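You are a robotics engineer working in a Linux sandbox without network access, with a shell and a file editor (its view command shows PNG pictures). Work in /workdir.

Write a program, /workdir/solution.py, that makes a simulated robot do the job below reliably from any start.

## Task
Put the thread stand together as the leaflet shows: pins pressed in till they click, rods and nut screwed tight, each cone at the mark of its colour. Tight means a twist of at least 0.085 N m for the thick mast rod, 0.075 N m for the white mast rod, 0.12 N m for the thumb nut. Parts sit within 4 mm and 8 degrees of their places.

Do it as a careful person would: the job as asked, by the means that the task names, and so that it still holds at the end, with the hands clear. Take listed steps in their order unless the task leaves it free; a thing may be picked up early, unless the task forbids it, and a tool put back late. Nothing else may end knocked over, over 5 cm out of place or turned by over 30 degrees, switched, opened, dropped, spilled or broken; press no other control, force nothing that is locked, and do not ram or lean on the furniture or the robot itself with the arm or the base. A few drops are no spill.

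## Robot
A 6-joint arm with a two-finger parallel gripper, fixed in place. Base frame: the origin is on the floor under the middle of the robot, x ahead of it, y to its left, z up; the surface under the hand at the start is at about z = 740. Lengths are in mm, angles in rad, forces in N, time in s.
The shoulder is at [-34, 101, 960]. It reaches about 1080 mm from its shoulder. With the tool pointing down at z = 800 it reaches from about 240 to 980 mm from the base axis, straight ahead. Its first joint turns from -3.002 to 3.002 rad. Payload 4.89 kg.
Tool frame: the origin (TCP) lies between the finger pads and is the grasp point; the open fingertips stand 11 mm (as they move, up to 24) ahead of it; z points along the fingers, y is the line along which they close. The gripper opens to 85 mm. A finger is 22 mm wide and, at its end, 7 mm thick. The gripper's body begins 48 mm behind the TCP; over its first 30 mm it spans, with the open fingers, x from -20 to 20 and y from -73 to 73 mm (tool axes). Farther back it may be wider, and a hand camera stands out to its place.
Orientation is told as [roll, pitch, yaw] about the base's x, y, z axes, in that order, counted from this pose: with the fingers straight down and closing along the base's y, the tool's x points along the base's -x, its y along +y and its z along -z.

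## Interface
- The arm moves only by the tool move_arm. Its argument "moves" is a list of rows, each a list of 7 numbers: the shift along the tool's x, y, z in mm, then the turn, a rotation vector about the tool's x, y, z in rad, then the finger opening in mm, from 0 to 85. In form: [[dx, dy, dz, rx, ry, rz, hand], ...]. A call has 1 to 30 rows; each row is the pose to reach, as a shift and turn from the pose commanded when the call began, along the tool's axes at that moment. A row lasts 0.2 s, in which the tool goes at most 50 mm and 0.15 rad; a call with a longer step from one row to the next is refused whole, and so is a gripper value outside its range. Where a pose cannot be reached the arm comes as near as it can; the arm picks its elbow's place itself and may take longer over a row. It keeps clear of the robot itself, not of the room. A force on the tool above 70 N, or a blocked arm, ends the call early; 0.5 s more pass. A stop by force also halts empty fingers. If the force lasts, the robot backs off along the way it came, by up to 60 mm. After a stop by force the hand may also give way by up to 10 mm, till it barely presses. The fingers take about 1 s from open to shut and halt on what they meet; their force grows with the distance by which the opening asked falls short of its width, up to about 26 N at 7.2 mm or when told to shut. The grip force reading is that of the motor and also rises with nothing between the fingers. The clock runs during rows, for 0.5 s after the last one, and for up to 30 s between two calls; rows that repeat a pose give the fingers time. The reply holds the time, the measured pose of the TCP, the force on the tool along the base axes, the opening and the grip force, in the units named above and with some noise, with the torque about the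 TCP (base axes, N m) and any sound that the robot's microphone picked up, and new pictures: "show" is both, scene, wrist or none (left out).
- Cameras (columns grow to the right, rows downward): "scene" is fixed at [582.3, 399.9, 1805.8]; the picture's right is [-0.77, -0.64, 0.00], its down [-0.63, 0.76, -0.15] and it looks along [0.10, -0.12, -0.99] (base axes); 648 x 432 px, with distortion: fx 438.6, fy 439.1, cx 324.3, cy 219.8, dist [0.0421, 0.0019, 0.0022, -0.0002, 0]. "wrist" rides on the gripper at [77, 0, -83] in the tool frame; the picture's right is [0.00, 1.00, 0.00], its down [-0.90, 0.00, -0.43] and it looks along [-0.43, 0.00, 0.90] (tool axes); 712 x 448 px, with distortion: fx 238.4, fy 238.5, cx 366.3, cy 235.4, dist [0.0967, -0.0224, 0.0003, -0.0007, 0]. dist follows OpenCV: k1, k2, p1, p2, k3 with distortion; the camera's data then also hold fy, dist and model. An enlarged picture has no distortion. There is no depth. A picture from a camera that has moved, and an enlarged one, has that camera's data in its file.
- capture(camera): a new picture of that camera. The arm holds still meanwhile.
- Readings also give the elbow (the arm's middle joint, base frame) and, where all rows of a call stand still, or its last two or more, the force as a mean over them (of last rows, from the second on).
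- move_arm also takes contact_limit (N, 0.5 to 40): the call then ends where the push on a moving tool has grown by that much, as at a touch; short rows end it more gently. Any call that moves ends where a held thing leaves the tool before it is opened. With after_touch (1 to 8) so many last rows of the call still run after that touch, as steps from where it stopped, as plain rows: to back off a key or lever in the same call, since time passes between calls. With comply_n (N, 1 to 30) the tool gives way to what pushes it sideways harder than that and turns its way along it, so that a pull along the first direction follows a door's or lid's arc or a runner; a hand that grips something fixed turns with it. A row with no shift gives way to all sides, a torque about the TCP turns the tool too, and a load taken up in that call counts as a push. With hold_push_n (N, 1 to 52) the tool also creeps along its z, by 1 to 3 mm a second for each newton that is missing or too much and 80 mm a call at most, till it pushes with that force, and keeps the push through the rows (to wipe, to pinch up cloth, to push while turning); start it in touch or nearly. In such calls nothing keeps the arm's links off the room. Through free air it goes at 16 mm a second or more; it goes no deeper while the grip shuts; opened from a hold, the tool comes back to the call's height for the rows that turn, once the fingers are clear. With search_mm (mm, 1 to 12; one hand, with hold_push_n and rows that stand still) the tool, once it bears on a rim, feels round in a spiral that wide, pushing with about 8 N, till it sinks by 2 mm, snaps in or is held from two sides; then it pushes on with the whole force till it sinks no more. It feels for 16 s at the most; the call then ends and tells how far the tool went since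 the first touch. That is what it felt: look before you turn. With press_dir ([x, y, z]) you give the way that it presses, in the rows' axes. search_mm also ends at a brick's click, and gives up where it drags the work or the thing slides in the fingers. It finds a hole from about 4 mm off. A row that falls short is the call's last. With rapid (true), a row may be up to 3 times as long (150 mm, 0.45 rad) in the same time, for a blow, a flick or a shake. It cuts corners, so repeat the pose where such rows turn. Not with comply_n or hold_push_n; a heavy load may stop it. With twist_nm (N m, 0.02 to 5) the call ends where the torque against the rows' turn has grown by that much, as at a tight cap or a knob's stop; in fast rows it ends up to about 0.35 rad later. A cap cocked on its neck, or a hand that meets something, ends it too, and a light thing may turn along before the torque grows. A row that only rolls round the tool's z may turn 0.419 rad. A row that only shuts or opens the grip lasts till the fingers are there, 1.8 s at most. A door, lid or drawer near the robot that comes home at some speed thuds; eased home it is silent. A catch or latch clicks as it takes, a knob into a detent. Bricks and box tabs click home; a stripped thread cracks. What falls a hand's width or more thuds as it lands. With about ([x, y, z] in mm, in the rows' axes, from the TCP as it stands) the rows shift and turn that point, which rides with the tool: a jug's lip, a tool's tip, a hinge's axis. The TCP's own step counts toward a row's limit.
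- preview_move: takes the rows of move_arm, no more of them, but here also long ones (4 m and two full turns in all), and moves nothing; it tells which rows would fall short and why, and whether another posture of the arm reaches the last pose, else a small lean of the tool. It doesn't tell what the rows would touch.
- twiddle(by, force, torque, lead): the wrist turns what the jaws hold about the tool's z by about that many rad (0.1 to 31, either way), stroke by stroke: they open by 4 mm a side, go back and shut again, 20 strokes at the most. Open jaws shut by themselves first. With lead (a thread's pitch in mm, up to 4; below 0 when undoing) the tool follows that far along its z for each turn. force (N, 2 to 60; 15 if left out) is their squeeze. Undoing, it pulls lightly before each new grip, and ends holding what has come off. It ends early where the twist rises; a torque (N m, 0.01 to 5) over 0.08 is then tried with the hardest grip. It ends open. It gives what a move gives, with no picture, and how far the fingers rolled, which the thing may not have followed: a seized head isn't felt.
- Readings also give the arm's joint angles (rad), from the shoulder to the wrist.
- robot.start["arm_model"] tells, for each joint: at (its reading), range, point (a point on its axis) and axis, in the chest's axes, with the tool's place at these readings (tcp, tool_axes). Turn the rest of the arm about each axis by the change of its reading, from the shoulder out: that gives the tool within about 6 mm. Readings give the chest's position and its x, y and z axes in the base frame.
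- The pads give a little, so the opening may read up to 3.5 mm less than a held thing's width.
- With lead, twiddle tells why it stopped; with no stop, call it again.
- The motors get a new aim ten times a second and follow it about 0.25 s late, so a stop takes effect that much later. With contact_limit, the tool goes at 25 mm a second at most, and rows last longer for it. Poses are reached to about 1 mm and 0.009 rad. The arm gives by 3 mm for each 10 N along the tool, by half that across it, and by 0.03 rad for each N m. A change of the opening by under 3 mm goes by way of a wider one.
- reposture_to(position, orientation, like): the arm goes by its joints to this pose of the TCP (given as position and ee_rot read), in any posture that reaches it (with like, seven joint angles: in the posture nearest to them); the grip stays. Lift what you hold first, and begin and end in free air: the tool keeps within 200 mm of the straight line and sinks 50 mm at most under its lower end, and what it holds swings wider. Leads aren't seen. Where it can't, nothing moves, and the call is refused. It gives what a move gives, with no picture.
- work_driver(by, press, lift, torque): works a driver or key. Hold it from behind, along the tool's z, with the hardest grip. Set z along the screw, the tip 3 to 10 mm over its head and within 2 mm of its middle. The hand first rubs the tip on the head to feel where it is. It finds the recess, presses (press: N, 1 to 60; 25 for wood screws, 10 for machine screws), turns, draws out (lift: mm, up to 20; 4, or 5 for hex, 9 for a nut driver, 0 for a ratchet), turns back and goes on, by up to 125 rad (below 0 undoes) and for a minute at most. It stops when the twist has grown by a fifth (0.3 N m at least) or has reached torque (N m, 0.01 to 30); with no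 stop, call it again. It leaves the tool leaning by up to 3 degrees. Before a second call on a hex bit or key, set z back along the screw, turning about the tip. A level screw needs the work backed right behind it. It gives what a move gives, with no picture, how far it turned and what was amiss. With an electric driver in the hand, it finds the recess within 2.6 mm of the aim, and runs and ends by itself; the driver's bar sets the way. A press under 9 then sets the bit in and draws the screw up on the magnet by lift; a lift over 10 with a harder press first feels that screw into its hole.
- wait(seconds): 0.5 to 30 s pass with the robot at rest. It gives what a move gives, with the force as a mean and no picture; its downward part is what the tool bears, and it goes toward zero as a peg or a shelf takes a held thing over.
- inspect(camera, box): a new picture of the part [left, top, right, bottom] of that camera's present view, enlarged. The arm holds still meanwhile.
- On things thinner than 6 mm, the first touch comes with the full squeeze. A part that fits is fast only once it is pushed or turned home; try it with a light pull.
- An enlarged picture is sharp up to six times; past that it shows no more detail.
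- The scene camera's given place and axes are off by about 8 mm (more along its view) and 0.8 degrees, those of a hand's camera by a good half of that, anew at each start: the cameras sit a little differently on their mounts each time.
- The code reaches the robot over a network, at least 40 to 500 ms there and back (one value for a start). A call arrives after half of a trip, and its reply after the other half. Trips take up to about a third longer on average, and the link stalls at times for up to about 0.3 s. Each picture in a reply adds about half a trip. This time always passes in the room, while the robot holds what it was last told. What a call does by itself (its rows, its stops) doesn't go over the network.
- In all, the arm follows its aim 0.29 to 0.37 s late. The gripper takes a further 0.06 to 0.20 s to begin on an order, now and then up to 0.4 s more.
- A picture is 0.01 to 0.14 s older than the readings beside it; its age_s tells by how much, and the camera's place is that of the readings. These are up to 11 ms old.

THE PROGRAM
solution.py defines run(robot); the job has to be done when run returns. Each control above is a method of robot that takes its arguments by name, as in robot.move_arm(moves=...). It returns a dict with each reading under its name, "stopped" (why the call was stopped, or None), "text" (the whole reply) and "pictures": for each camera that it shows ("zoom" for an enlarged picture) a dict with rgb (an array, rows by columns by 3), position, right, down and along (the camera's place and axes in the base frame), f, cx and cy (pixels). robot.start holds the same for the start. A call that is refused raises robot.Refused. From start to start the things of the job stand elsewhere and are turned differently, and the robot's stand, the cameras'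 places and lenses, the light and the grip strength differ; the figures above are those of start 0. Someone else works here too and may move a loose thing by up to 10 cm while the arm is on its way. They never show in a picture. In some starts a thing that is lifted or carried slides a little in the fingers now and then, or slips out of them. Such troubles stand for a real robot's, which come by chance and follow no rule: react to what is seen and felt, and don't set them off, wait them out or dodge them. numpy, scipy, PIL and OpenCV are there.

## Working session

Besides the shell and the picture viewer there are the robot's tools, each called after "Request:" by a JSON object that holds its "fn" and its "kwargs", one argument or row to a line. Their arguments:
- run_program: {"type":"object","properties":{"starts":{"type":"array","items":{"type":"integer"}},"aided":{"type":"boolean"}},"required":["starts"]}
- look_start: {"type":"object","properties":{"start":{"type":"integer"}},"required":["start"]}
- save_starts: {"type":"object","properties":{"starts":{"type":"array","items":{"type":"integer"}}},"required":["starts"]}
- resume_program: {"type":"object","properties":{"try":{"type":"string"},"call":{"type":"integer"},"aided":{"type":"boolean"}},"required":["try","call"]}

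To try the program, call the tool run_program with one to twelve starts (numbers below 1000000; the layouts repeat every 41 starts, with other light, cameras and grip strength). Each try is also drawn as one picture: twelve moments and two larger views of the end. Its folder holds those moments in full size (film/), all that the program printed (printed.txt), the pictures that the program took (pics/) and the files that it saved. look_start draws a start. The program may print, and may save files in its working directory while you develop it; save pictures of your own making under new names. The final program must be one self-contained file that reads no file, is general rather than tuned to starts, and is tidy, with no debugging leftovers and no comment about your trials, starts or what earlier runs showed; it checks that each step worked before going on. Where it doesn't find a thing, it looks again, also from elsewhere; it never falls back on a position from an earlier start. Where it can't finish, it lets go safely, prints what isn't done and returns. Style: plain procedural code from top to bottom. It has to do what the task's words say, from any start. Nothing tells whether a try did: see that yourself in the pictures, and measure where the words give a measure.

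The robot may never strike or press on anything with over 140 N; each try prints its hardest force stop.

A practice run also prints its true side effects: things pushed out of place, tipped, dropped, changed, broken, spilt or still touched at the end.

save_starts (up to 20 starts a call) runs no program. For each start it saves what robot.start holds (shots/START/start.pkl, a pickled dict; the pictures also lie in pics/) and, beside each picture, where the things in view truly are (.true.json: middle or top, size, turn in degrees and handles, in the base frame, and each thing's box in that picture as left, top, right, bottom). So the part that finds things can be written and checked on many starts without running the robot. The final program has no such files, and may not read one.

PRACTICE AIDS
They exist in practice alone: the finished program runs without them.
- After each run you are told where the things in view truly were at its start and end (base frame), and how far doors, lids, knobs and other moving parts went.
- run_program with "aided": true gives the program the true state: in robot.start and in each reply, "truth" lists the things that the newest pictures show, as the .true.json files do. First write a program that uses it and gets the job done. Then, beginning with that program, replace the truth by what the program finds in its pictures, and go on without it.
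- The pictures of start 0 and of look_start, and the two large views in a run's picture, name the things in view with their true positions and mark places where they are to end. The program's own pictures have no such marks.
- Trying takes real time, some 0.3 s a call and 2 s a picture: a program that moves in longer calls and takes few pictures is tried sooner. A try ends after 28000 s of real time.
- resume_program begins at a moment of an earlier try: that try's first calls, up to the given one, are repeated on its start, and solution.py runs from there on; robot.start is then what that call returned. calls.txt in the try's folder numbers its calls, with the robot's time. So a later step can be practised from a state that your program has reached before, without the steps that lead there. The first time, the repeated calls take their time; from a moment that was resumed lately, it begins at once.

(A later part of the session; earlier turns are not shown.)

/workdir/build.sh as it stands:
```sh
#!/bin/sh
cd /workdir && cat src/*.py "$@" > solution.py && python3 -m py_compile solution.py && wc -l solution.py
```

Request:
{"fn": "run_program", "kwargs": {
  "starts": [2062,2063,2064,2065,2066,2067,2068,2069,2070,2071,2072,2073]
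}}

```text
start 2062: the program ran to its end; ended at 2230 s after 977 calls; force stops 0; side effects: none; picture: runs/041_start2062/film.png
truly, at the start (base frame, mm): thread stand base middle [312.0, 650.0, 754.0], turned -60.0 degrees; cone holder middle [123.0, 620.0, 758.0], turned 13.0 degrees; red thread cone middle [250.0, 837.0, 782.0], turned -84.0 degrees; cone holder middle [119.0, 706.0, 758.0], turned -112.0 degrees; green thread cone middle [337.0, 958.0, 782.0], turned -128.0 degrees; cone holder middle [120.0, 551.0, 758.0], turned -50.0 degrees; blue thread cone middle [134.0, 839.0, 782.0], turned -97.0 degrees; thread guide ring middle [378.0, 298.0, 746.0], turned -150.0 degrees; spool pin middle [317.0, 469.0, 780.0], turned -62.0 degrees; spool pin middle [357.0, 490.0, 780.0], turned -62.0 degrees; spool pin middle [397.0, 511.0, 780.0], turned -62.0 degrees; thick mast rod middle [445.0, 537.0, 793.0], turned -62.0 degrees; white mast rod middle [494.0, 563.0, 793.0], turned -62.0 degrees; thumb nut middle [561.0, 456.0, 748.0], turned -21.0 degrees; pin block middle [406.0, 516.0, 750.0], turned -62.0 degrees
truly, at the end (base frame, mm): thread stand base middle [312.0, 650.0, 754.0], turned -61.0 degrees; cone holder middle [311.0, 598.0, 774.0], turned -9.0 degrees; red thread cone middle [267.0, 676.0, 798.0], turned -40.0 degrees; green thread cone middle [310.0, 598.0, 798.0], turned -139.0 degrees; cone holder middle [267.0, 676.0, 774.0], turned -116.0 degrees; blue thread cone middle [357.0, 676.0, 798.0], turned -117.0 degrees; thread guide ring middle [312.0, 649.0, 923.0], turned -31.0 degrees; spool pin middle [267.0, 676.0, 780.0], turned -100.0 degrees; thick mast rod middle [312.0, 650.0, 805.0], turned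 23.0 degrees; white mast rod middle [312.0, 650.0, 890.0], turned 24.0 degrees; thumb nut middle [312.0, 650.0, 937.0], turned 19.0 degrees; pin block middle [406.0, 516.0, 750.0], turned -62.0 degrees; pink kit box right front ear middle [505.0, 230.0, 741.0], turned to -0.0 degrees (shut 90.0, open 0.0)
truly, parts that move: pink kit box right side turns from 90 (shut) to 0 (open) degrees: -0 at the start, -0 to -0 on the way, -0 at the end; pink kit box right front ear turns from 90 (shut) to 0 (open) degrees: -0 at the start, -0 to -0 on the way, -0 at the end; pink kit box inner wall turns from 90 (shut) to 0 (open) degrees: 0 at the start, 0 to 0 on the way, 0 at the end; pink kit box wall top turns from 90 (shut) to 0 (open) degrees: -0 at the start, -0 to -0 on the way, -0 at the end; pink kit box right back ear turns from 90 (shut) to 0 (open) degrees: 0 at the start, 0 to 0 on the way, 0 at the end; pink kit box left front ear turns from 90 (shut) to 0 (open) degrees: -0 at the start, -0 to -0 on the way, -0 at the end
Trying again: the ring does not show in its place.
The thread stand is assembled.

start 2063: the program ran to its end; ended at 1947 s after 866 calls; force stops 0; side effects: none; picture: runs/041_start2063/film.png
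truly, at the start (base frame, mm): thread stand base middle [754.0, 379.0, 754.0], turned -103.0 degrees; cone holder middle [566.0, 493.0, 758.0], turned 75.0 degrees; red thread cone middle [924.0, 645.0, 782.0], turned -33.0 degrees; cone holder middle [593.0, 567.0, 758.0], turned -104.0 degrees; green thread cone middle [826.0, 628.0, 782.0], turned 19.0 degrees; cone holder middle [729.0, 664.0, 758.0], turned 142.0 degrees; blue thread cone middle [639.0, 657.0, 782.0], turned 159.0 degrees; thread guide ring middle [565.0, 113.0, 746.0], turned 81.0 degrees; spool pin middle [642.0, 238.0, 780.0], turned -112.0 degrees; spool pin middle [684.0, 221.0, 780.0], turned -112.0 degrees; spool pin middle [726.0, 204.0, 780.0], turned -112.0 degrees; thick mast rod middle [777.0, 184.0, 793.0], turned -112.0 degrees; white mast rod middle [828.0, 164.0, 793.0], turned -112.0 degrees; thumb nut middle [691.0, 166.0, 748.0], turned -111.0 degrees
truly, at the end (base frame, mm): thread stand base middle [754.0, 380.0, 754.0], turned -103.0 degrees; red thread cone middle [738.0, 430.0, 798.0], turned 161.0 degrees; green thread cone middle [719.0, 343.0, 798.0], turned 2.0 degrees; blue thread cone middle [804.0, 369.0, 798.0], turned 137.0 degrees; thread guide ring middle [753.0, 380.0, 923.0], turned 167.0 degrees; spool pin middle [738.0, 429.0, 780.0], turned -153.0 degrees; thick mast rod middle [754.0, 380.0, 805.0], turned -27.0 degrees; white mast rod middle [754.0, 380.0, 890.0], turned -24.0 degrees; thumb nut middle [754.0, 380.0, 937.0], turned -155.0 degrees; pin block middle [735.0, 201.0, 750.0], turned -112.0 degrees; pink kit box right front ear middle [590.0, -53.0, 741.0], turned to -0.0 degrees (shut 90.0, open 0.0)
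truly, parts that move: pink kit box right front ear turns from 90 (shut) to 0 (open) degrees: -0 at the start, -0 to -0 on the way, -0 at the end; pink kit box right side turns from 90 (shut) to 0 (open) degrees: -0 at the start, -0 to -0 on the way, -0 at the end; pink kit box inner wall turns from 90 (shut) to 0 (open) degrees: 0 at the start, 0 to 0 on the way, 0 at the end
The thread stand is assembled.

start 2064: the program ran to its end; ended at 1772 s after 909 calls; force stops 0; side effects: none; picture: runs/041_start2064/film.png
truly, at the start (base frame, mm): thread stand base middle [667.0, 173.0, 754.0], turned -115.0 degrees; cone holder middle [859.0, 389.0, 758.0], turned 19.0 degrees; red thread cone middle [710.0, 380.0, 782.0], turned -15.0 degrees; cone holder middle [771.0, 433.0, 758.0], turned 20.0 degrees; green thread cone middle [824.0, 304.0, 782.0], turned -108.0 degrees; cone holder middle [533.0, 87.0, 758.0], turned 1.0 degrees; blue thread cone middle [617.0, 455.0, 782.0], turned 163.0 degrees; thread guide ring middle [484.0, -71.0, 746.0], turned -22.0 degrees; spool pin middle [580.0, 29.0, 780.0], turned -105.0 degrees; spool pin middle [623.0, 17.0, 780.0], turned -105.0 degrees; spool pin middle [667.0, 5.0, 780.0], turned -105.0 degrees; thick mast rod middle [720.0, -9.0, 793.0], turned -105.0 degrees; white mast rod middle [773.0, -24.0, 793.0], turned -105.0 degrees; thumb nut middle [808.0, -213.0, 748.0], turned 146.0 degrees
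truly, at the end (base frame, mm): thread stand base middle [667.0, 173.0, 754.0], turned -116.0 degrees; red thread cone middle [664.0, 225.0, 798.0], turned 23.0 degrees; green thread cone middle [625.0, 143.0, 798.0], turned -120.0 degrees; cone holder middle [664.0, 225.0, 774.0], turned 92.0 degrees; blue thread cone middle [714.0, 150.0, 798.0], turned 136.0 degrees; thread guide ring middle [667.0, 173.0, 923.0], turned 34.0 degrees; spool pin middle [663.0, 225.0, 780.0], turned -141.0 degrees; thick mast rod middle [667.0, 173.0, 805.0], turned -20.0 degrees; white mast rod middle [667.0, 173.0, 890.0], turned -57.0 degrees; thumb nut middle [667.0, 173.0, 937.0], turned 46.0 degrees; pin block middle [676.0, 3.0, 750.0], turned -105.0 degrees
truly, parts that move: pink kit box right front ear turns from 90 (shut) to 0 (open) degrees: -0 at the start, -0 to -0 on the way, -0 at the end; pink kit box right side turns from 90 (shut) to 0 (open) degrees: -0 at the start, -0 to -0 on the way, -0 at the end; pink kit box inner wall turns from 90 (shut) to 0 (open) degrees: 0 at the start, 0 to 0 on the way, 0 at the end; pink kit box left front ear turns from 90 (shut) to 0 (open) degrees: -0 at the start, -0 to -0 on the way, -0 at the end
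The thread stand is assembled.

start 2065: the program ran to its end; ended at 2055 s after 1029 calls; force stops 0; side effects: none; picture: runs/041_start2065/film.png
truly, at the start (base frame, mm): thread stand base middle [642.0, 263.0, 754.0], turned -99.0 degrees; cone holder middle [466.0, 385.0, 758.0], turned -158.0 degrees; red thread cone middle [730.0, 507.0, 782.0], turned -128.0 degrees; cone holder middle [835.0, 389.0, 758.0], turned -19.0 degrees; green thread cone middle [855.0, 475.0, 782.0], turned 52.0 degrees; cone holder middle [633.0, 571.0, 758.0], turned -96.0 degrees; blue thread cone middle [580.0, 510.0, 782.0], turned 45.0 degrees; thread guide ring middle [429.0, 2.0, 746.0], turned -28.0 degrees; spool pin middle [527.0, 87.0, 780.0], turned -90.0 degrees; spool pin middle [572.0, 87.0, 780.0], turned -90.0 degrees; spool pin middle [617.0, 87.0, 780.0], turned -90.0 degrees; thick mast rod middle [672.0, 87.0, 793.0], turned -90.0 degrees; white mast rod middle [727.0, 87.0, 793.0], turned -90.0 degrees; thumb nut middle [821.0, 13.0, 748.0], turned -143.0 degrees
truly, at the end (base frame, mm): thread stand base middle [699.0, 299.0, 754.0], turned -100.0 degrees; cone holder middle [680.0, 348.0, 774.0], turned 130.0 degrees; red thread cone middle [681.0, 349.0, 798.0], turned 171.0 degrees; green thread cone middle [664.0, 258.0, 798.0], turned 41.0 degrees; blue thread cone middle [750.0, 289.0, 798.0], turned 24.0 degrees; thread guide ring middle [699.0, 299.0, 923.0], turned 50.0 degrees; spool pin middle [680.0, 348.0, 780.0], turned -116.0 degrees; thick mast rod middle [699.0, 299.0, 805.0], turned -37.0 degrees; white mast rod middle [699.0, 299.0, 890.0], turned -1.0 degrees; thumb nut middle [699.0, 299.0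, 937.0], turned -104.0 degrees; pin block middle [627.0, 86.0, 750.0], turned -90.0 degrees
truly, parts that move: pink kit box right front ear turns from 90 (shut) to 0 (open) degrees: -0 at the start, -0 to -0 on the way, -0 at the end; pink kit box inner wall turns from 90 (shut) to 0 (open) degrees: 0 at the start, 0 to 0 on the way, 0 at the end; pink kit box left front ear turns from 90 (shut) to 0 (open) degrees: -0 at the start, -0 to -0 on the way, -0 at the end
Trying again: the base had to be found anew.
The thread stand is assembled.

start 2066: the program ran to its end; ended at 1621 s after 773 calls; force stops 0; side effects: none; picture: runs/041_start2066/film.png
truly, at the start (base frame, mm): thread stand base middle [409.0, 538.0, 754.0], turned -59.0 degrees; cone holder middle [243.0, 491.0, 758.0], turned 66.0 degrees; red thread cone middle [332.0, 818.0, 782.0], turned 111.0 degrees; cone holder middle [223.0, 798.0, 758.0], turned -101.0 degrees; green thread cone middle [463.0, 804.0, 782.0], turned 76.0 degrees; cone holder middle [359.0, 733.0, 758.0], turned -5.0 degrees; blue thread cone middle [119.0, 561.0, 782.0], turned 134.0 degrees; thread guide ring middle [463.0, 218.0, 746.0], turned -18.0 degrees; spool pin middle [453.0, 373.0, 780.0], turned -54.0 degrees; spool pin middle [489.0, 400.0, 780.0], turned -54.0 degrees; spool pin middle [526.0, 426.0, 780.0], turned -54.0 degrees; thick mast rod middle [570.0, 459.0, 793.0], turned -54.0 degrees; white mast rod middle [615.0, 491.0, 793.0], turned -54.0 degrees; thumb nut middle [685.0, 465.0, 748.0], turned -85.0 degrees; pin block middle [534.0, 432.0, 750.0], turned -54.0 degrees
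truly, at the end (base frame, mm): thread stand base middle [409.0, 537.0, 754.0], turned -59.0 degrees; red thread cone middle [363.0, 562.0, 798.0], turned 58.0 degrees; green thread cone middle [410.0, 485.0, 798.0], turned 81.0 degrees; blue thread cone middle [454.0, 564.0, 798.0], turned 107.0 degrees; thread guide ring middle [409.0, 537.0, 923.0], turned 90.0 degrees; thick mast rod middle [409.0, 537.0, 805.0], turned 30.0 degrees; white mast rod middle [409.0, 537.0, 890.0], turned 30.0 degrees; thumb nut middle [409.0, 537.0, 937.0], turned -45.0 degrees; pin block middle [535.0, 431.0, 750.0], turned -54.0 degrees
truly, parts that move: pink kit box inner wall turns from 90 (shut) to 0 (open) degrees: 0 at the start, 0 to 0 on the way, 0 at the end; pink kit box wall top turns from 90 (shut) to 0 (open) degrees: -0 at the start, -0 to -0 on the way, -0 at the end; pink kit box left front ear turns from 90 (shut) to 0 (open) degrees: -0 at the start, -0 to -0 on the way, -0 at the end; pink kit box right front ear turns from 90 (shut) to 0 (open) degrees: -0 at the start, -0 to -0 on the way, -0 at the end; pink kit box front wall turns from 90 (shut) to 0 (open) degrees: -0 at the start, -0 to -0 on the way, -0 at the end
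The thread stand is assembled.

start 2067: the program ran to its end; ended at 1660 s after 717 calls; force stops 0; side effects: none; picture: runs/041_start2067/film.png
truly, at the start (base frame, mm): thread stand base middle [688.0, 353.0, 754.0], turned -107.0 degrees; cone holder middle [618.0, 642.0, 758.0], turned 162.0 degrees; red thread cone middle [823.0, 579.0, 782.0], turned -84.0 degrees; cone holder middle [904.0, 440.0, 758.0], turned 123.0 degrees; green thread cone middle [935.0, 586.0, 782.0], turned -141.0 degrees; cone holder middle [801.0, 492.0, 758.0], turned 21.0 degrees; blue thread cone middle [599.0, 528.0, 782.0], turned -79.0 degrees; thread guide ring middle [508.0, 103.0, 746.0], turned 109.0 degrees; spool pin middle [629.0, 188.0, 780.0], turned -101.0 degrees; spool pin middle [673.0, 179.0, 780.0], turned -101.0 degrees; spool pin middle [717.0, 170.0, 780.0], turned -101.0 degrees; thick mast rod middle [771.0, 159.0, 793.0], turned -101.0 degrees; white mast rod middle [825.0, 148.0, 793.0], turned -101.0 degrees; thumb nut middle [759.0, 75.0, 748.0], turned -131.0 degrees
truly, at the end (base frame, mm): thread stand base middle [739.0, 357.0, 754.0], turned -109.0 degrees; cone holder middle [729.0, 407.0, 774.0], turned -168.0 degrees; red thread cone middle [729.0, 407.0, 798.0], turned -42.0 degrees; green thread cone middle [699.0, 322.0, 798.0], turned -142.0 degrees; blue thread cone middle [788.0, 338.0, 798.0], turned -97.0 degrees; thread guide ring middle [739.0, 357.0, 923.0], turned 161.0 degrees; spool pin middle [729.0, 408.0, 781.0], turned -139.0 degrees; thick mast rod middle [739.0, 357.0, 805.0], turned -16.0 degrees; white mast rod middle [739.0, 357.0, 890.0], turned -15.0 degrees; thumb nut middle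 [739.0, 357.0, 937.0], turned -94.0 degrees; pin block middle [727.0, 167.0, 750.0], turned -101.0 degrees; pink kit box right front ear middle [555.0, -88.0, 741.0], turned to -0.0 degrees (shut 90.0, open 0.0)
truly, parts that move: pink kit box right front ear turns from 90 (shut) to 0 (open) degrees: -0 at the start, -0 to -0 on the way, -0 at the end; pink kit box right side turns from 90 (shut) to 0 (open) degrees: -0 at the start, -0 to -0 on the way, -0 at the end; pink kit box inner wall turns from 90 (shut) to 0 (open) degrees: 0 at the start, 0 to 0 on the way, 0 at the end
Trying again: the base had to be found anew.
The thread stand is assembled.

start 2068: the program ran to its end; ended at 1640 s after 785 calls; force stops 0; side effects: none; picture: runs/041_start2068/film.png
truly, at the start (base frame, mm): thread stand base middle [678.0, 369.0, 754.0], turned -99.0 degrees; cone holder middle [867.0, 496.0, 758.0], turned 67.0 degrees; red thread cone middle [838.0, 621.0, 782.0], turned 17.0 degrees; cone holder middle [653.0, 522.0, 758.0], turned -108.0 degrees; green thread cone middle [762.0, 559.0, 782.0], turned -82.0 degrees; cone holder middle [433.0, 548.0, 758.0], turned -60.0 degrees; blue thread cone middle [568.0, 504.0, 782.0], turned -53.0 degrees; thread guide ring middle [484.0, 137.0, 746.0], turned -108.0 degrees; spool pin middle [575.0, 235.0, 780.0], turned -104.0 degrees; spool pin middle [618.0, 224.0, 780.0], turned -104.0 degrees; spool pin middle [662.0, 213.0, 780.0], turned -104.0 degrees; thick mast rod middle [715.0, 199.0, 793.0], turned -104.0 degrees; white mast rod middle [769.0, 186.0, 793.0], turned -104.0 degrees; thumb nut middle [817.0, 156.0, 748.0], turned -136.0 degrees; pink kit box inner wall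 middle [626.0, -18.0, 741.0], turned to 0.0 degrees (shut 90.0, open 0.0); pink kit box wall top middle [622.0, -44.0, 741.0], turned to -0.0 degrees (shut 90.0, open 0.0)
truly, at the end (base frame, mm): thread stand base middle [678.0, 369.0, 754.0], turned -99.0 degrees; red thread cone middle [660.0, 417.0, 798.0], turned -40.0 degrees; green thread cone middle [646.0, 328.0, 798.0], turned -94.0 degrees; cone holder middle [660.0, 417.0, 774.0], turned -142.0 degrees; blue thread cone middle [729.0, 359.0, 798.0], turned -70.0 degrees; thread guide ring middle [678.0, 369.0, 923.0], turned -70.0 degrees; spool pin middle [659.0, 417.0, 780.0], turned -142.0 degrees; thick mast rod middle [678.0, 369.0, 805.0], turned -20.0 degrees; white mast rod middle [678.0, 369.0, 890.0], turned -18.0 degrees; thumb nut middle [678.0, 369.0, 937.0], turned -67.0 degrees; pin block middle [672.0, 210.0, 750.0], turned -104.0 degrees; pink kit box right front ear middle [520.0, -53.0, 741.0], turned to -0.0 degrees (shut 90.0, open 0.0); pink kit box inner wall middle [626.0, -18.0, 741.0], turned to 0.0 degrees (shut 90.0, open 0.0); pink kit box wall top middle [622.0, -44.0, 741.0], turned to -0.0 degrees (shut 90.0, open 0.0)
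truly, parts that move: pink kit box inner wall turns from 90 (shut) to 0 (open) degrees: 0 at the start, 0 to 0 on the way, 0 at the end; pink kit box wall top turns from 90 (shut) to 0 (open) degrees: -0 at the start, -0 to -0 on the way, -0 at the end; pink kit box right front ear turns from 90 (shut) to 0 (open) degrees: -0 at the start, -0 to -0 on the way, -0 at the end; pink kit box right side turns from 90 (shut) to 0 (open) degrees: -0 at the start, -0 to -0 on the way, -0 at the end
Trying again: the ring sits turned.
The thread stand is assembled.

start 2069: the program ran to its end; ended at 1695 s after 763 calls; force stops 0; side effects: none; picture: runs/041_start2069/film.png
truly, at the start (base frame, mm): thread stand base middle [278.0, 636.0, 754.0], turned -72.0 degrees; cone holder middle [107.0, 891.0, 758.0], turned -166.0 degrees; red thread cone middle [217.0, 936.0, 782.0], turned 138.0 degrees; cone holder middle [229.0, 832.0, 758.0], turned -58.0 degrees; green thread cone middle [335.0, 825.0, 782.0], turned 99.0 degrees; cone holder middle [302.0, 919.0, 758.0], turned -68.0 degrees; blue thread cone middle [85.0, 755.0, 782.0], turned 94.0 degrees; thread guide ring middle [268.0, 345.0, 746.0], turned -8.0 degrees; spool pin middle [379.0, 477.0, 780.0], turned -60.0 degrees; spool pin middle [418.0, 500.0, 780.0], turned -60.0 degrees; spool pin middle [456.0, 523.0, 780.0], turned -60.0 degrees; thick mast rod middle [504.0, 550.0, 793.0], turned -60.0 degrees; white mast rod middle [551.0, 578.0, 793.0], turned -60.0 degrees; thumb nut middle [547.0, 440.0, 748.0], turned -88.0 degrees; pin block middle [465.0, 528.0, 750.0], turned -60.0 degrees; pink kit box inner wall middle [555.0, 331.0, 741.0], turned to 0.0 degrees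 (shut 90.0, open 0.0)
truly, at the end (base frame, mm): thread stand base middle [278.0, 636.0, 754.0], turned -72.0 degrees; cone holder middle [268.0, 585.0, 774.0], turned 144.0 degrees; red thread cone middle [240.0, 670.0, 798.0], turned 180.0 degrees; cone holder middle [240.0, 670.0, 774.0], turned -2.0 degrees; green thread cone middle [268.0, 585.0, 798.0], turned 94.0 degrees; blue thread cone middle [327.0, 652.0, 798.0], turned 73.0 degrees; thread guide ring middle [277.0, 636.0, 923.0], turned 78.0 degrees; spool pin middle [240.0, 671.0, 780.0], turned -3.0 degrees; thick mast rod middle [278.0, 636.0, 805.0], turned 12.0 degrees; white mast rod middle [278.0, 636.0, 890.0], turned 30.0 degrees; thumb nut middle [278.0, 636.0, 937.0], turned -139.0 degrees; pin block middle [465.0, 528.0, 750.0], turned -60.0 degrees
truly, parts that move: pink kit box inner wall turns from 90 (shut) to 0 (open) degrees: 0 at the start, 0 to 0 on the way, 0 at the end; pink kit box right side turns from 90 (shut) to 0 (open) degrees: -0 at the start, -0 to -0 on the way, -0 at the end; pink kit box right front ear turns from 90 (shut) to 0 (open) degrees: -0 at the start, -0 to -0 on the way, -0 at the end; pink kit box wall top turns from 90 (shut) to 0 (open) degrees: -0 at the start, -0 to -0 on the way, -0 at the end; pink kit box right back ear turns from 90 (shut) to 0 (open) degrees: 0 at the start, 0 to 0 on the way, 0 at the end; pink kit box left front ear turns from 90 (shut) to 0 (open) degrees: -0 at the start, -0 to -0 on the way, -0 at the end
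Trying again: the holder is not where it was seen.
The thread stand is assembled.

start 2070: the program ran to its end; ended at 2381 s after 1197 calls; force stops 0; side effects: none; picture: runs/041_start2070/film.png
truly, at the start (base frame, mm): thread stand base middle [318.0, 640.0, 754.0], turned -54.0 degrees; cone holder middle [120.0, 744.0, 758.0], turned -32.0 degrees; red thread cone middle [208.0, 938.0, 782.0], turned -105.0 degrees; cone holder middle [337.0, 943.0, 758.0], turned 69.0 degrees; green thread cone middle [310.0, 826.0, 782.0], turned -71.0 degrees; cone holder middle [38.0, 709.0, 758.0], turned 116.0 degrees; blue thread cone middle [109.0, 821.0, 782.0], turned 32.0 degrees; thread guide ring middle [425.0, 407.0, 746.0], turned -66.0 degrees; spool pin middle [341.0, 449.0, 780.0], turned -56.0 degrees; spool pin middle [378.0, 474.0, 780.0], turned -56.0 degrees; spool pin middle [415.0, 500.0, 780.0], turned -56.0 degrees; thick mast rod middle [461.0, 531.0, 793.0], turned -56.0 degrees; white mast rod middle [506.0, 562.0, 793.0], turned -56.0 degrees; thumb nut middle [589.0, 524.0, 748.0], turned -24.0 degrees; pin block middle [423.0, 505.0, 750.0], turned -56.0 degrees
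truly, at the end (base frame, mm): thread stand base middle [318.0, 640.0, 754.0], turned -54.0 degrees; cone holder middle [322.0, 588.0, 774.0], turned -44.0 degrees; red thread cone middle [270.0, 662.0, 798.0], turned -168.0 degrees; green thread cone middle [322.0, 588.0, 798.0], turned -72.0 degrees; blue thread cone middle [359.0, 671.0, 798.0], turned 10.0 degrees; thread guide ring middle [318.0, 640.0, 923.0], turned -25.0 degrees; thick mast rod middle [318.0, 640.0, 805.0], turned 23.0 degrees; white mast rod middle [318.0, 640.0, 890.0], turned 29.0 degrees; thumb nut middle [318.0, 640.0, 937.0], turned 0.0 degrees; pin block middle [423.0, 506.0, 750.0], turned -56.0 degrees; pink kit box right front ear middle [505.0, 230.0, 741.0], turned to -0.0 degrees (shut 90.0, open 0.0)
truly, parts that move: pink kit box right side turns from 90 (shut) to 0 (open) degrees: -0 at the start, -0 to -0 on the way, -0 at the end; pink kit box right front ear turns from 90 (shut) to 0 (open) degrees: -0 at the start, -0 to -0 on the way, -0 at the end; pink kit box inner wall turns from 90 (shut) to 0 (open) degrees: 0 at the start, 0 to 0 on the way, 0 at the end; pink kit box left front ear turns from 90 (shut) to 0 (open) degrees: -0 at the start, -0 to -0 on the way, -0 at the end
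Trying again: the nut slipped out of the fingers.
The thread stand is assembled.

start 2071: the program ran to its end; ended at 2218 s after 888 calls; force stops 0; side effects: none; picture: runs/041_start2071/film.png
truly, at the start (base frame, mm): thread stand base middle [720.0, -366.0, 754.0], turned -150.0 degrees; cone holder middle [672.0, -151.0, 758.0], turned -100.0 degrees; red thread cone middle [927.0, -246.0, 782.0], turned -14.0 degrees; cone holder middle [750.0, -186.0, 758.0], turned 56.0 degrees; green thread cone middle [901.0, -351.0, 782.0], turned 160.0 degrees; cone holder middle [779.0, -79.0, 758.0], turned -119.0 degrees; blue thread cone middle [872.0, -165.0, 782.0], turned -169.0 degrees; thread guide ring middle [373.0, -392.0, 746.0], turned -175.0 degrees; spool pin middle [483.0, -319.0, 780.0], turned -161.0 degrees; spool pin middle [498.0, -361.0, 780.0], turned -161.0 degrees; spool pin middle [513.0, -404.0, 780.0], turned -161.0 degrees; thick mast rod middle [531.0, -456.0, 793.0], turned -161.0 degrees; white mast rod middle [549.0, -508.0, 793.0], turned -161.0 degrees; thumb nut middle [466.0, -580.0, 748.0], turned -117.0 degrees; pin block middle [516.0, -413.0, 750.0], turned -161.0 degrees
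truly, at the end (base frame, mm): thread stand base middle [784.0, -434.0, 754.0], turned -151.0 degrees; cone holder middle [811.0, -390.0, 774.0], turned -43.0 degrees; red thread cone middle [811.0, -390.0, 798.0], turned -76.0 degrees; green thread cone middle [733.0, -433.0, 798.0], turned 166.0 degrees; blue thread cone middle [809.0, -480.0, 798.0], turned 170.0 degrees; thread guide ring middle [784.0, -434.0, 923.0], turned -121.0 degrees; spool pin middle [811.0, -389.0, 780.0], turned 172.0 degrees; thick mast rod middle [784.0, -434.0, 805.0], turned -112.0 degrees; white mast rod middle [784.0, -434.0, 890.0], turned -74.0 degrees; thumb nut middle [784.0, -434.0, 937.0], turned -80.0 degrees; pin block middle [516.0, -413.0, 750.0], turned -161.0 degrees
truly, parts that move: pink kit box inner wall turns from 90 (shut) to 0 (open) degrees: 0 at the start, 0 to 0 on the way, 0 at the end; pink kit box right front ear turns from 90 (shut) to 0 (open) degrees: -0 at the start, -0 to -0 on the way, -0 at the end; pink kit box wall top turns from 90 (shut) to 0 (open) degrees: -0 at the start, -0 to -0 on the way, -0 at the end
Trying again: the base had to be found anew.
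Trying again: the green cone slipped out of the fingers.
Trying again: the green cone has to be gripped anew.
The thread stand is assembled.

start 2072: the program ran to its end; ended at 1618 s after 727 calls; force stops 0; side effects: none; picture: runs/041_start2072/film.png
truly, at the start (base frame, mm): thread stand base middle [661.0, 257.0, 754.0], turned -129.0 degrees; cone holder middle [744.0, 399.0, 758.0], turned 174.0 degrees; red thread cone middle [680.0, 478.0, 782.0], turned -29.0 degrees; cone holder middle [472.0, 438.0, 758.0], turned -159.0 degrees; green thread cone middle [838.0, 457.0, 782.0], turned -93.0 degrees; cone holder middle [600.0, 463.0, 758.0], turned -36.0 degrees; blue thread cone middle [524.0, 543.0, 782.0], turned 119.0 degrees; thread guide ring middle [381.0, 45.0, 746.0], turned 81.0 degrees; spool pin middle [549.0, 120.0, 780.0], turned -99.0 degrees; spool pin middle [593.0, 113.0, 780.0], turned -99.0 degrees; spool pin middle [638.0, 106.0, 780.0], turned -99.0 degrees; thick mast rod middle [692.0, 98.0, 793.0], turned -99.0 degrees; white mast rod middle [746.0, 89.0, 793.0], turned -99.0 degrees; thumb nut middle [782.0, -7.0, 748.0], turned 22.0 degrees; pin block middle [648.0, 105.0, 750.0], turned -99.0 degrees; pink kit box inner wall middle [591.0, -124.0, 741.0], turned to 0.0 degrees (shut 90.0, open 0.0)
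truly, at the end (base frame, mm): thread stand base middle [660.0, 257.0, 754.0], turned -129.0 degrees; red thread cone middle [669.0, 310.0, 798.0], turned -11.0 degrees; green thread cone middle [613.0, 239.0, 798.0], turned -104.0 degrees; blue thread cone middle [701.0, 225.0, 798.0], turned 79.0 degrees; thread guide ring middle [660.0, 257.0, 923.0], turned 141.0 degrees; thick mast rod middle [660.0, 257.0, 805.0], turned -66.0 degrees; white mast rod middle [660.0, 257.0, 890.0], turned -15.0 degrees; thumb nut middle [660.0, 257.0, 937.0], turned 60.0 degrees; pin block middle [648.0, 106.0, 750.0], turned -99.0 degrees; pink kit box inner wall middle [591.0, -124.0, 741.0], turned to 0.0 degrees (shut 90.0, open 0.0); pink kit box right front ear middle [484.0, -159.0, 741.0], turned to -0.0 degrees (shut 90.0, open 0.0)
truly, parts that move: pink kit box inner wall turns from 90 (shut) to 0 (open) degrees: 0 at the start, 0 to 0 on the way, 0 at the end; pink kit box right front ear turns from 90 (shut) to 0 (open) degrees: -0 at the start, -0 to -0 on the way, -0 at the end; pink kit box left front ear turns from 90 (shut) to 0 (open) degrees: -0 at the start, -0 to -0 on the way, -0 at the end
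The thread stand is assembled.

start 2073: the program ran to its end; ended at 1990 s after 954 calls; force stops 0; side effects: none; picture: runs/041_start2073/film.png
truly, at the start (base frame, mm): thread stand base middle [694.0, 460.0, 754.0], turned -109.0 degrees; cone holder middle [452.0, 672.0, 758.0], turned -30.0 degrees; red thread cone middle [744.0, 666.0, 782.0], turned 112.0 degrees; cone holder middle [463.0, 463.0, 758.0], turned -173.0 degrees; green thread cone middle [859.0, 654.0, 782.0], turned -132.0 degrees; cone holder middle [537.0, 551.0, 758.0], turned 128.0 degrees; blue thread cone middle [636.0, 731.0, 782.0], turned 85.0 degrees; thread guide ring middle [505.0, 179.0, 746.0], turned 137.0 degrees; spool pin middle [634.0, 288.0, 780.0], turned -110.0 degrees; spool pin middle [676.0, 272.0, 780.0], turned -110.0 degrees; spool pin middle [718.0, 257.0, 780.0], turned -110.0 degrees; thick mast rod middle [770.0, 237.0, 793.0], turned -110.0 degrees; white mast rod middle [821.0, 218.0, 793.0], turned -110.0 degrees; thumb nut middle [674.0, 212.0, 748.0], turned -74.0 degrees; pin block middle [727.0, 253.0, 750.0], turned -110.0 degrees
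truly, at the end (base frame, mm): thread stand base middle [693.0, 461.0, 754.0], turned -109.0 degrees; red thread cone middle [684.0, 511.0, 798.0], turned 156.0 degrees; green thread cone middle [655.0, 428.0, 798.0], turned -138.0 degrees; blue thread cone middle [743.0, 445.0, 798.0], turned 48.0 degrees; thread guide ring middle [693.0, 461.0, 923.0], turned 160.0 degrees; spool pin middle [684.0, 512.0, 780.0], turned -69.0 degrees; thick mast rod middle [693.0, 461.0, 805.0], turned -22.0 degrees; white mast rod middle [693.0, 461.0, 890.0], turned -20.0 degrees; thumb nut middle [693.0, 461.0, 937.0], turned -92.0 degrees; pink kit box right front ear middle [520.0, 18.0, 741.0], turned to -0.0 degrees (shut 90.0, open 0.0); pink kit box inner wall middle [626.0, 53.0, 741.0], turned to 0.0 degrees (shut 90.0, open 0.0); pin block middle [727.0, 254.0, 750.0], turned -110.0 degrees; pink kit box wall top middle [622.0, 27.0, 741.0], turned to -0.0 degrees (shut 90.0, open 0.0); pink kit box front wall middle [618.0, 0.0, 741.0], turned to -0.0 degrees (shut 90.0, open 0.0)
truly, parts that move: pink kit box right front ear turns from 90 (shut) to 0 (open) degrees: -0 at the start, -0 to -0 on the way, -0 at the end; pink kit box inner wall turns from 90 (shut) to 0 (open) degrees: 0 at the start, 0 to 0 on the way, 0 at the end; pink kit box left front ear turns from 90 (shut) to 0 (open) degrees: -0 at the start, -0 to -0 on the way, -0 at the end; pink kit box wall top turns from 90 (shut) to 0 (open) degrees: -0 at the start, -0 to -0 on the way, -0 at the end; pink kit box front wall turns from 90 (shut) to 0 (open) degrees: -0 at the start, -0 to -0 on the way, -0 at the end
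The thread stand is assembled.
```

```bash
cd /workdir && ls runs/041_start2067 && head -5 runs/041_start2067/calls.txt | cut -c1-250 && grep -c . runs/041_start2067/calls.txt && grep -n -i "snap\|click\|heard" runs/041_start2067/*.txt | head -20; cat dev/tight.py; grep -ho "spool pin middle \[[^]]*\]" -r runs/*/*.txt 2>/dev/null | head
```

```text
calls.txt
film
film.png
pics
printed.txt
solution.py
1 5.5 s move_arm
2 5.7 s inspect
3 6.0 s inspect
4 6.3 s inspect
5 6.6 s inspect
717
import sys,re,glob
for f in sorted(sum([glob.glob(f'runs/{r}_*/trace.txt') for r in sys.argv[1:]],[])):
    L=open(f).read().split('\n'); i=0
    while i<len(L):
        m=re.search(r'> screw_tight (.*)',L[i])
        if m:
            j=i
            while j<len(L)-1 and '< screw_tight' not in L[j] and '! screw_tight' not in L[j]: j+=1
            seg=L[i:j]; tw=[float(x) for l in seg for x in re.findall(r'< mean_twist (\S+)',l)]
            mv=[l for l in seg if '. move 2 ' in l]
            F=[[float(v) for v in re.search(r'F=\[(.*?)\]',l).group(1).split(',')] for l in mv][-5:]
            Fm=[round(sum(c)/len(c),1) for c in zip(*F)]
            ys=[re.search(r'tyaw=(\S+)',l).group(1) for l in L[:i] if '<base' in l and 'tyaw' in l][-1:]+[re.search(r'tyaw=(\S+)',l).group(1) for l in L[j:] if '<base' in l and 'tyaw' in l][:1]
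            print(f[5:-10],m.group(1)[:5],len(mv),'F',Fm,'yaw',*ys,' '.join(f'{(t-tw[0])*100:.0f}' for t in tw[1:]))
            i=j
        i+=1
```

View /workdir/runs/041_start2067/film.png

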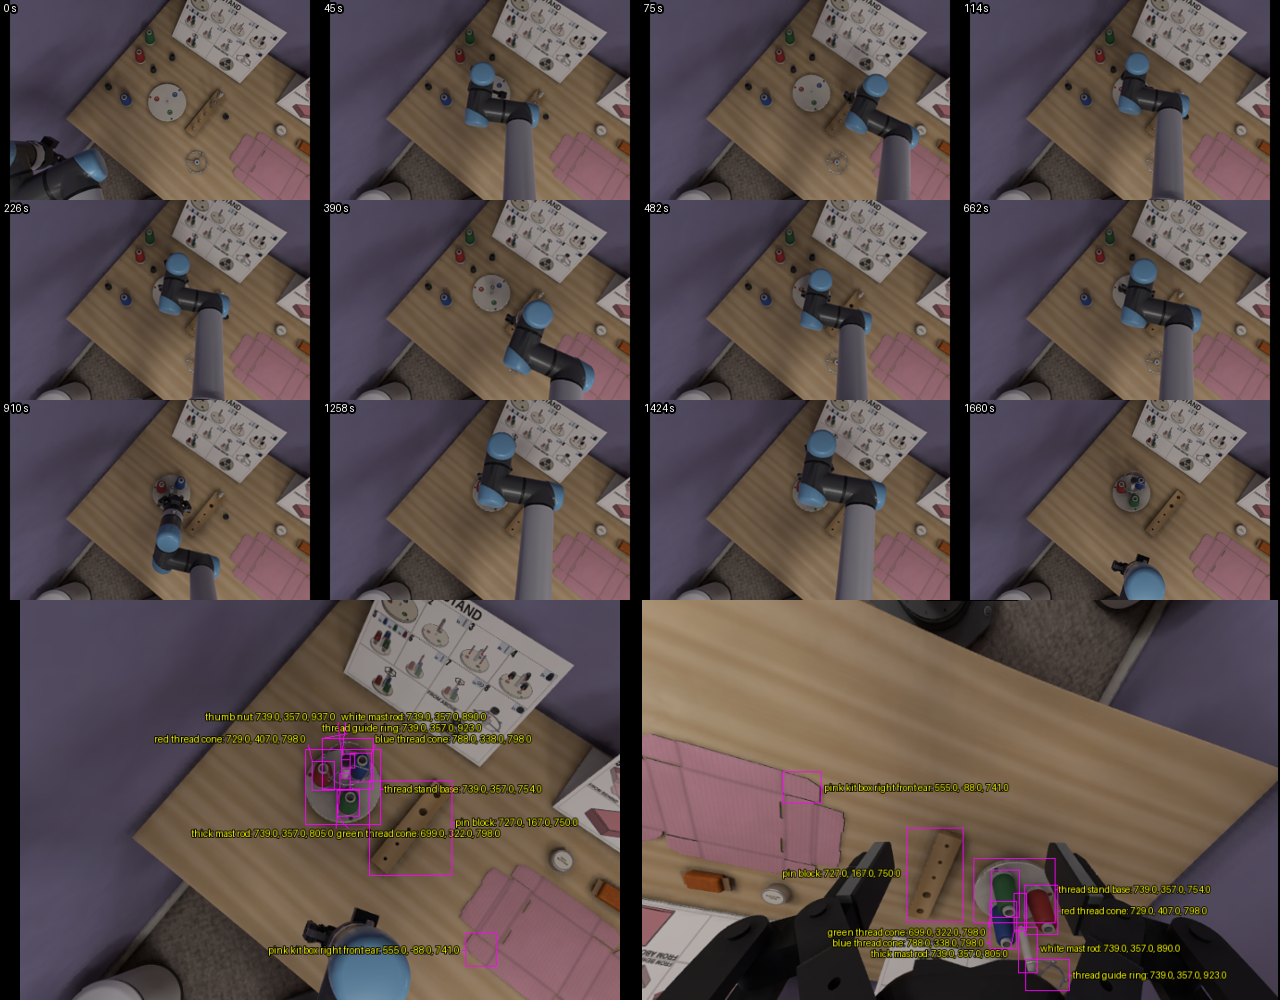

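```bash
cd /workdir && awk '$2>255 && $2<400' runs/041_start2067/calls.txt | awk '{printf "%s:%s:%s  ", $1,$2,substr($4,1,4)}'; echo; grep -h -A8 "> press_held_pin" runs/040_start949/trace.txt | cut -c1-220 | head -40
```

```text
79:296.8:twid  80:298.2:move  81:301.3:move  82:302.4:wait  83:303.6:wait  84:304.8:wait  85:306.0:wait  86:307.1:wait  87:308.3:wait  88:309.5:wait  89:310.7:wait  90:312.3:move  91:313.6:move  92:314.8:wait  93:315.9:wait  94:317.1:wait  95:318.3:wait  96:319.4:wait  97:320.6:wait  98:321.9:move  99:323.0:wait  100:324.2:wait  101:325.4:wait  102:326.6:wait  103:327.7:wait  104:328.9:wait  105:331.1:move  106:332.3:wait  107:333.4:wait  108:334.6:wait  109:335.8:wait  110:337.0:wait  111:338.1:wait  112:339.4:move  113:340.6:wait  114:341.7:wait  115:342.9:wait  116:344.1:wait  117:345.2:wait  118:346.4:wait  119:347.7:move  120:348.9:wait  121:350.0:wait  122:351.2:wait  123:352.4:wait  124:353.5:wait  125:354.7:wait  126:356.0:move  127:357.1:wait  128:358.3:wait  129:359.5:wait  130:360.7:wait  131:361.8:wait  132:363.0:wait  133:365.4:move  134:369.5:move  135:371.9:move  136:372.1:insp  137:372.5:insp  138:374.1:move  139:376.9:move  140:377.1:capt  141:377.4:insp  142:377.8:insp  143:381.5:move  144:383.2:move  145:385.2:move  146:389.7:move  147:392.6:move  148:395.6:move  149:395.8:insp  150:396.2:insp  151:399.6:move  
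[179]       > press_held_pin pin
[180]         . wait 0 {'seconds': 0.6} t=427.7 p=[176.0, -506.8, 817.2] F=[-0.21, -0.15, -0.85] Tz=-0.02 w=8.3  
[181]         . move 20  t=432.5 p=[176.1, -507.8, 809.2] F=[-1.46, 0.72, 11.27] Tz=-0.01 w=8.3  ['heard: snap']
[181]         > holds_against_pull
[182]           . wait 0 {'seconds': 0.6} t=433.7 p=[176.1, -507.8, 809.2] F=[-1.79, 0.99, 11.54] Tz=0.01 w=8.3  
[183]           . move 5  t=435.5 p=[175.8, -507.6, 809.2] F=[-0.3, -1.4, 5.1] Tz=0.01 w=8.3  
[184]           . move 4  t=437.1 p=[175.7, -507.5, 809.2] F=[0.39, -2.71, 2.05] Tz=-0.01 w=8.3  
[185]           . move 4  t=438.6 p=[175.7, -507.2, 809.2] F=[0.36, -3.02, -2.14] Tz=0.02 w=8.3  
[186]           . move 4  t=440.2 p=[176.0, -507.1, 809.2] F=[-0.93, -2.77, -5.08] Tz=-0.04 w=8.3  
--
[212]       > press_held_pin pin
[213]         . wait 0 {'seconds': 0.6} t=490.1 p=[238.3, -442.3, 817.1] F=[-0.24, 0.15, -0.87] Tz=-0.01 w=8.1  
[214]         . move 20  t=494.9 p=[238.3, -442.6, 809.1] F=[-0.41, 3.54, 11.89] Tz=-0.02 w=8.1  ['heard: snap']
[214]         > holds_against_pull
[215]           . wait 0 {'seconds': 0.6} t=496.1 p=[238.3, -442.6, 809.1] F=[-0.39, 3.13, 12.06] Tz=-0.03 w=8.1  
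[216]           . move 5  t=497.9 p=[238.3, -442.6, 809.1] F=[-0.7, 0.9, 2.9] Tz=-0.03 w=8.1  
[217]           . move 4  t=499.5 p=[238.3, -442.5, 809.1] F=[-0.37, 0.5, 0.67] Tz=-0.02 w=8.1  
[218]           . move 4  t=501.1 p=[238.3, -442.5, 809.1] F=[-0.09, 0.45, 0.14] Tz=-0.05 w=8.1  
[219]           . move 4  t=502.7 p=[238.4, -442.1, 809.1] F=[-1.64, -2.04, -2.99] Tz=-0.04 w=8.1  
--
[247]       > press_held_pin pin
[248]         . wait 0 {'seconds': 0.6} t=557.9 p=[151.0, -420.8, 816.7] F=[0.02, 0.32, -0.88] Tz=-0.04 w=7.9  
[249]         . move 19  t=562.5 p=[151.2, -421.4, 808.9] F=[0.31, 2.42, 11.45] Tz=-0.01 w=7.9  ['heard: snap']
[249]         > holds_against_pull
[250]           . wait 0 {'seconds': 0.6} t=563.7 p=[151.2, -421.4, 808.9] F=[0.31, 2.41, 11.52] Tz=-0.01 w=7.9  
[251]           . move 5  t=565.5 p=[151.4, -421.1, 808.9] F=[-2.0, -2.0, 2.3] Tz=0.01 w=7.9  
[252]           . move 4  t=567.1 p=[151.1, -421.0, 808.9] F=[1.13, -2.37, -0.25] Tz=0.0 w=7.9  
[253]           . move 4  t=568.7 p=[151.4, -420.9, 808.9] F=[-1.28, -3.31, -2.92] Tz=-0.01 w=7.9  
[254]           . move 4  t=570.2 p=[151.2, -420.5, 809.1] F=[-1.0, -2.23, -5.33] Tz=-0.01 w=7.9  
```

```bash
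cd /workdir && awk '$1>150 && $1<260' runs/041_start2067/calls.txt | awk '{printf "%s:%s:%s  ", $1,$2,substr($4,1,4)}'; echo; cp solution.py tmp/final_041.py; cmp solution.py runs/041_start2067/solution.py && echo same
```

```text
151:399.6:move  152:401.5:move  153:403.0:move  154:404.5:move  155:405.7:move  156:407.0:move  157:410.6:move  158:413.2:move  159:414.5:wait  160:419.1:move  161:420.4:wait  162:422.1:move  163:423.7:move  164:425.4:move  165:427.1:move  166:428.7:move  167:430.0:wait  168:431.4:move  169:432.9:move  170:436.2:move  171:436.3:insp  172:437.8:move  173:439.4:move  174:440.7:move  175:443.3:move  176:444.6:move  177:444.8:capt  178:445.1:insp  179:445.4:insp  180:449.2:move  181:450.8:move  182:452.9:move  183:457.4:move  184:459.8:move  185:462.9:move  186:463.1:insp  187:463.5:insp  188:466.9:move  189:469.0:move  190:470.4:move  191:471.9:move  192:473.2:move  193:474.4:move  194:478.1:move  195:480.5:move  196:481.8:wait  197:486.6:move  198:487.9:wait  199:489.6:move  200:491.2:move  201:492.9:move  202:494.5:move  203:496.2:move  204:497.9:move  205:499.1:wait  206:500.6:move  207:502.1:move  208:505.1:move  209:505.3:insp  210:506.7:move  211:508.3:move  212:510.6:move  213:510.7:capt  214:511.0:insp  215:511.4:insp  216:515.1:move  217:516.6:move  218:518.6:move  219:523.1:move  220:525.8:move  221:528.9:move  222:529.0:insp  223:529.5:insp  224:532.8:move  225:535.1:move  226:536.5:move  227:538.0:move  228:539.3:move  229:540.5:move  230:544.2:move  231:546.7:move  232:547.9:wait  233:552.8:move  234:554.1:wait  235:555.7:move  236:557.4:move  237:559.0:move  238:560.7:move  239:562.4:move  240:564.0:move  241:565.7:move  242:567.0:wait  243:568.6:move  244:570.1:move  245:573.1:move  246:573.3:insp  247:575.1:move  248:577.7:move  249:580.8:move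  250:582.9:move  251:583.0:capt  252:583.4:insp  253:586.9:move  254:587.1:insp  255:590.1:move  256:591.8:move  257:593.9:move  258:598.6:move  259:601.6:move  
same
```

```bash
cd /workdir && cat > solution.py <<'EOF'
def run(robot):
    print(robot.start["text"][:900])
    r = robot.capture(camera="wrist")
    print([(t["name"], t["centre"], t.get("tilt")) for t in r.get("truth", []) if "pin" in t["name"] or "base" in t["name"]])
EOF
```

```text
(no output)
```

Request:
{"fn": "resume_program", "kwargs": {
  "try": "041_start2067",
  "call": 160,
  "aided": true
}}

```text
start 2067: the program ran to its end; ended at 419 s after 1 calls; force stops 0; side effects: ts pin0 is still touched; picture: runs/042_start2067/film.png
truly, at the start (base frame, mm): thread stand base middle [688.0, 353.0, 754.0], turned -107.0 degrees; cone holder middle [618.0, 642.0, 758.0], turned 162.0 degrees; red thread cone middle [823.0, 579.0, 782.0], turned -84.0 degrees; cone holder middle [904.0, 440.0, 758.0], turned 123.0 degrees; green thread cone middle [935.0, 586.0, 782.0], turned -141.0 degrees; cone holder middle [801.0, 492.0, 758.0], turned 21.0 degrees; blue thread cone middle [599.0, 528.0, 782.0], turned -79.0 degrees; thread guide ring middle [508.0, 103.0, 746.0], turned 109.0 degrees; spool pin middle [629.0, 188.0, 780.0], turned -101.0 degrees; spool pin middle [673.0, 179.0, 780.0], turned -101.0 degrees; spool pin middle [717.0, 170.0, 780.0], turned -101.0 degrees; thick mast rod middle [771.0, 159.0, 793.0], turned -101.0 degrees; white mast rod middle [825.0, 148.0, 793.0], turned -101.0 degrees; thumb nut middle [759.0, 75.0, 748.0], turned -131.0 degrees
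truly, at the end (base frame, mm): thread stand base middle [739.0, 357.0, 754.0], turned -109.0 degrees; cone holder middle [618.0, 642.0, 758.0], turned 162.0 degrees; red thread cone middle [823.0, 579.0, 782.0], turned -84.0 degrees; cone holder middle [904.0, 440.0, 758.0], turned 123.0 degrees; green thread cone middle [935.0, 586.0, 782.0], turned -141.0 degrees; cone holder middle [801.0, 492.0, 758.0], turned 21.0 degrees; blue thread cone middle [599.0, 528.0, 782.0], turned -79.0 degrees; spool pin middle [729.0, 408.0, 781.0], turned -139.0 degrees; spool pin middle [673.0, 179.0, 780.0], turned -101.0 degrees; spool pin middle [717.0, 170.0, 780.0], turned -101.0 degrees; thick mast rod middle [739.0, 357.0, 805.0], turned -16.0 degrees; white mast rod middle [825.0, 148.0, 793.0], turned -101.0 degrees; thumb nut middle [759.0, 75.0, 748.0], turned -131.0 degrees; pin block middle [727.0, 168.0, 750.0], turned -101.0 degrees; thread stand leaflet middle [1072.0, 276.0, 873.0], turned -99.0 degrees
truly, parts that move: pink kit box right front ear turns from 90 (shut) to 0 (open) degrees: -0 at the start, -0 to -0 on the way, -0 at the end; pink kit box right side turns from 90 (shut) to 0 (open) degrees: -0 at the start, -0 to -0 on the way, -0 at the end; pink kit box inner wall turns from 90 (shut) to 0 (open) degrees: 0 at the start, 0 to 0 on the way, 0 at the end
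time_s: 419.1
position: [727.4, 408.7, 808.6]
ee_rot: [0.002, -0.009, -0.564]
wrist_force: [-0.7, -0.1, 7.9]
mean force: [-0.36, 0.26, 9.61]
ft_torque: [-0.02, -0.05, 0.0]
gripper_width: 7.5
grasp_force: 30.7
joint angles: [0.379, 0.867, 0.0, 1.194, 2.068, 1.576, 0.942]
elbow: [357.0, 126.0, 1236.2]
joints allow a turn about the tool's z of: [2.094, -4.014]
chest position: [-0.0, -0.0, 959.9]
chest axes: [[1.0, 0.0, 0.0002], [0.0, 1.0, 0.0001], [-0.0002, -0.0001, 1.0]]
[('thread stand base', [739.0, 357.0, 754.0], 0), ('spool pin', [729.0, 408.0, 781.0], 0), ('spool pin', [673.0, 179.0, 780.0], 0), ('spool pin', [717.0, 170.0, 780.0], 0), ('pin block', [727.0, 168.0, 750.0], 0)]
```

Request:
{"fn": "resume_program", "kwargs": {
  "try": "041_start2067",
  "call": 166,
  "aided": true
}}

```text
start 2067: the program ran to its end; ended at 429 s after 1 calls; force stops 0; side effects: ts pin0 is still touched; picture: runs/043_start2067/film.png
truly, at the start (base frame, mm): thread stand base middle [688.0, 353.0, 754.0], turned -107.0 degrees; cone holder middle [618.0, 642.0, 758.0], turned 162.0 degrees; red thread cone middle [823.0, 579.0, 782.0], turned -84.0 degrees; cone holder middle [904.0, 440.0, 758.0], turned 123.0 degrees; green thread cone middle [935.0, 586.0, 782.0], turned -141.0 degrees; cone holder middle [801.0, 492.0, 758.0], turned 21.0 degrees; blue thread cone middle [599.0, 528.0, 782.0], turned -79.0 degrees; thread guide ring middle [508.0, 103.0, 746.0], turned 109.0 degrees; spool pin middle [629.0, 188.0, 780.0], turned -101.0 degrees; spool pin middle [673.0, 179.0, 780.0], turned -101.0 degrees; spool pin middle [717.0, 170.0, 780.0], turned -101.0 degrees; thick mast rod middle [771.0, 159.0, 793.0], turned -101.0 degrees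; white mast rod middle [825.0, 148.0, 793.0], turned -101.0 degrees; thumb nut middle [759.0, 75.0, 748.0], turned -131.0 degrees
truly, at the end (base frame, mm): thread stand base middle [739.0, 357.0, 754.0], turned -109.0 degrees; cone holder middle [618.0, 642.0, 758.0], turned 162.0 degrees; red thread cone middle [823.0, 579.0, 782.0], turned -84.0 degrees; cone holder middle [904.0, 440.0, 758.0], turned 123.0 degrees; green thread cone middle [935.0, 586.0, 782.0], turned -141.0 degrees; cone holder middle [801.0, 492.0, 758.0], turned 21.0 degrees; blue thread cone middle [599.0, 528.0, 782.0], turned -79.0 degrees; spool pin middle [729.0, 408.0, 781.0], turned -139.0 degrees; spool pin middle [673.0, 179.0, 780.0], turned -101.0 degrees; spool pin middle [717.0, 170.0, 780.0], turned -101.0 degrees; thick mast rod middle [739.0, 357.0, 805.0], turned -16.0 degrees; white mast rod middle [825.0, 148.0, 793.0], turned -101.0 degrees; thumb nut middle [759.0, 75.0, 748.0], turned -131.0 degrees; pin block middle [727.0, 168.0, 750.0], turned -101.0 degrees; thread stand leaflet middle [1072.0, 276.0, 873.0], turned -99.0 degrees
time_s: 428.7
position: [727.3, 408.7, 808.5]
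ee_rot: [-0.002, -0.007, -0.564]
wrist_force: [0.4, -0.5, -6.4]
mean force: [1.55, 0.11, -4.66]
ft_torque: [-0.03, -0.11, 0.0]
gripper_width: 7.5
grasp_force: 30.7
joint angles: [0.379, 0.869, 0.0, 1.192, 2.065, 1.578, 0.942]
elbow: [357.0, 126.0, 1236.2]
joints allow a turn about the tool's z of: [2.094, -4.014]
chest position: [0.3, 0.2, 959.9]
chest axes: [[1.0, 0.0, -0.0002], [0.0, 1.0, -0.0001], [0.0002, 0.0001, 1.0]]
[('thread stand base', [739.0, 357.0, 754.0], 0), ('spool pin', [729.0, 408.0, 781.0], 0), ('spool pin', [673.0, 179.0, 780.0], 0), ('spool pin', [717.0, 170.0, 780.0], 0), ('pin block', [727.0, 168.0, 750.0], 0)]
```

```bash
cd /workdir && ./build.sh && cmp solution.py tmp/final_041.py && echo restored
```

```text
2073 solution.py
restored
```

```bash
cd /workdir && cmp solution.py tmp/final_041.py && echo intact; sed -n '181p' runs/040_start949/calls.txt; cat > solution.py <<'EOF'
def run(robot):
    print([line for line in robot.start["text"].split("\n") if not line.startswith(("chest", "joint", "elbow"))])
    print(list(robot.start))
EOF
```

```text
intact
181 432.5 s move_arm
```

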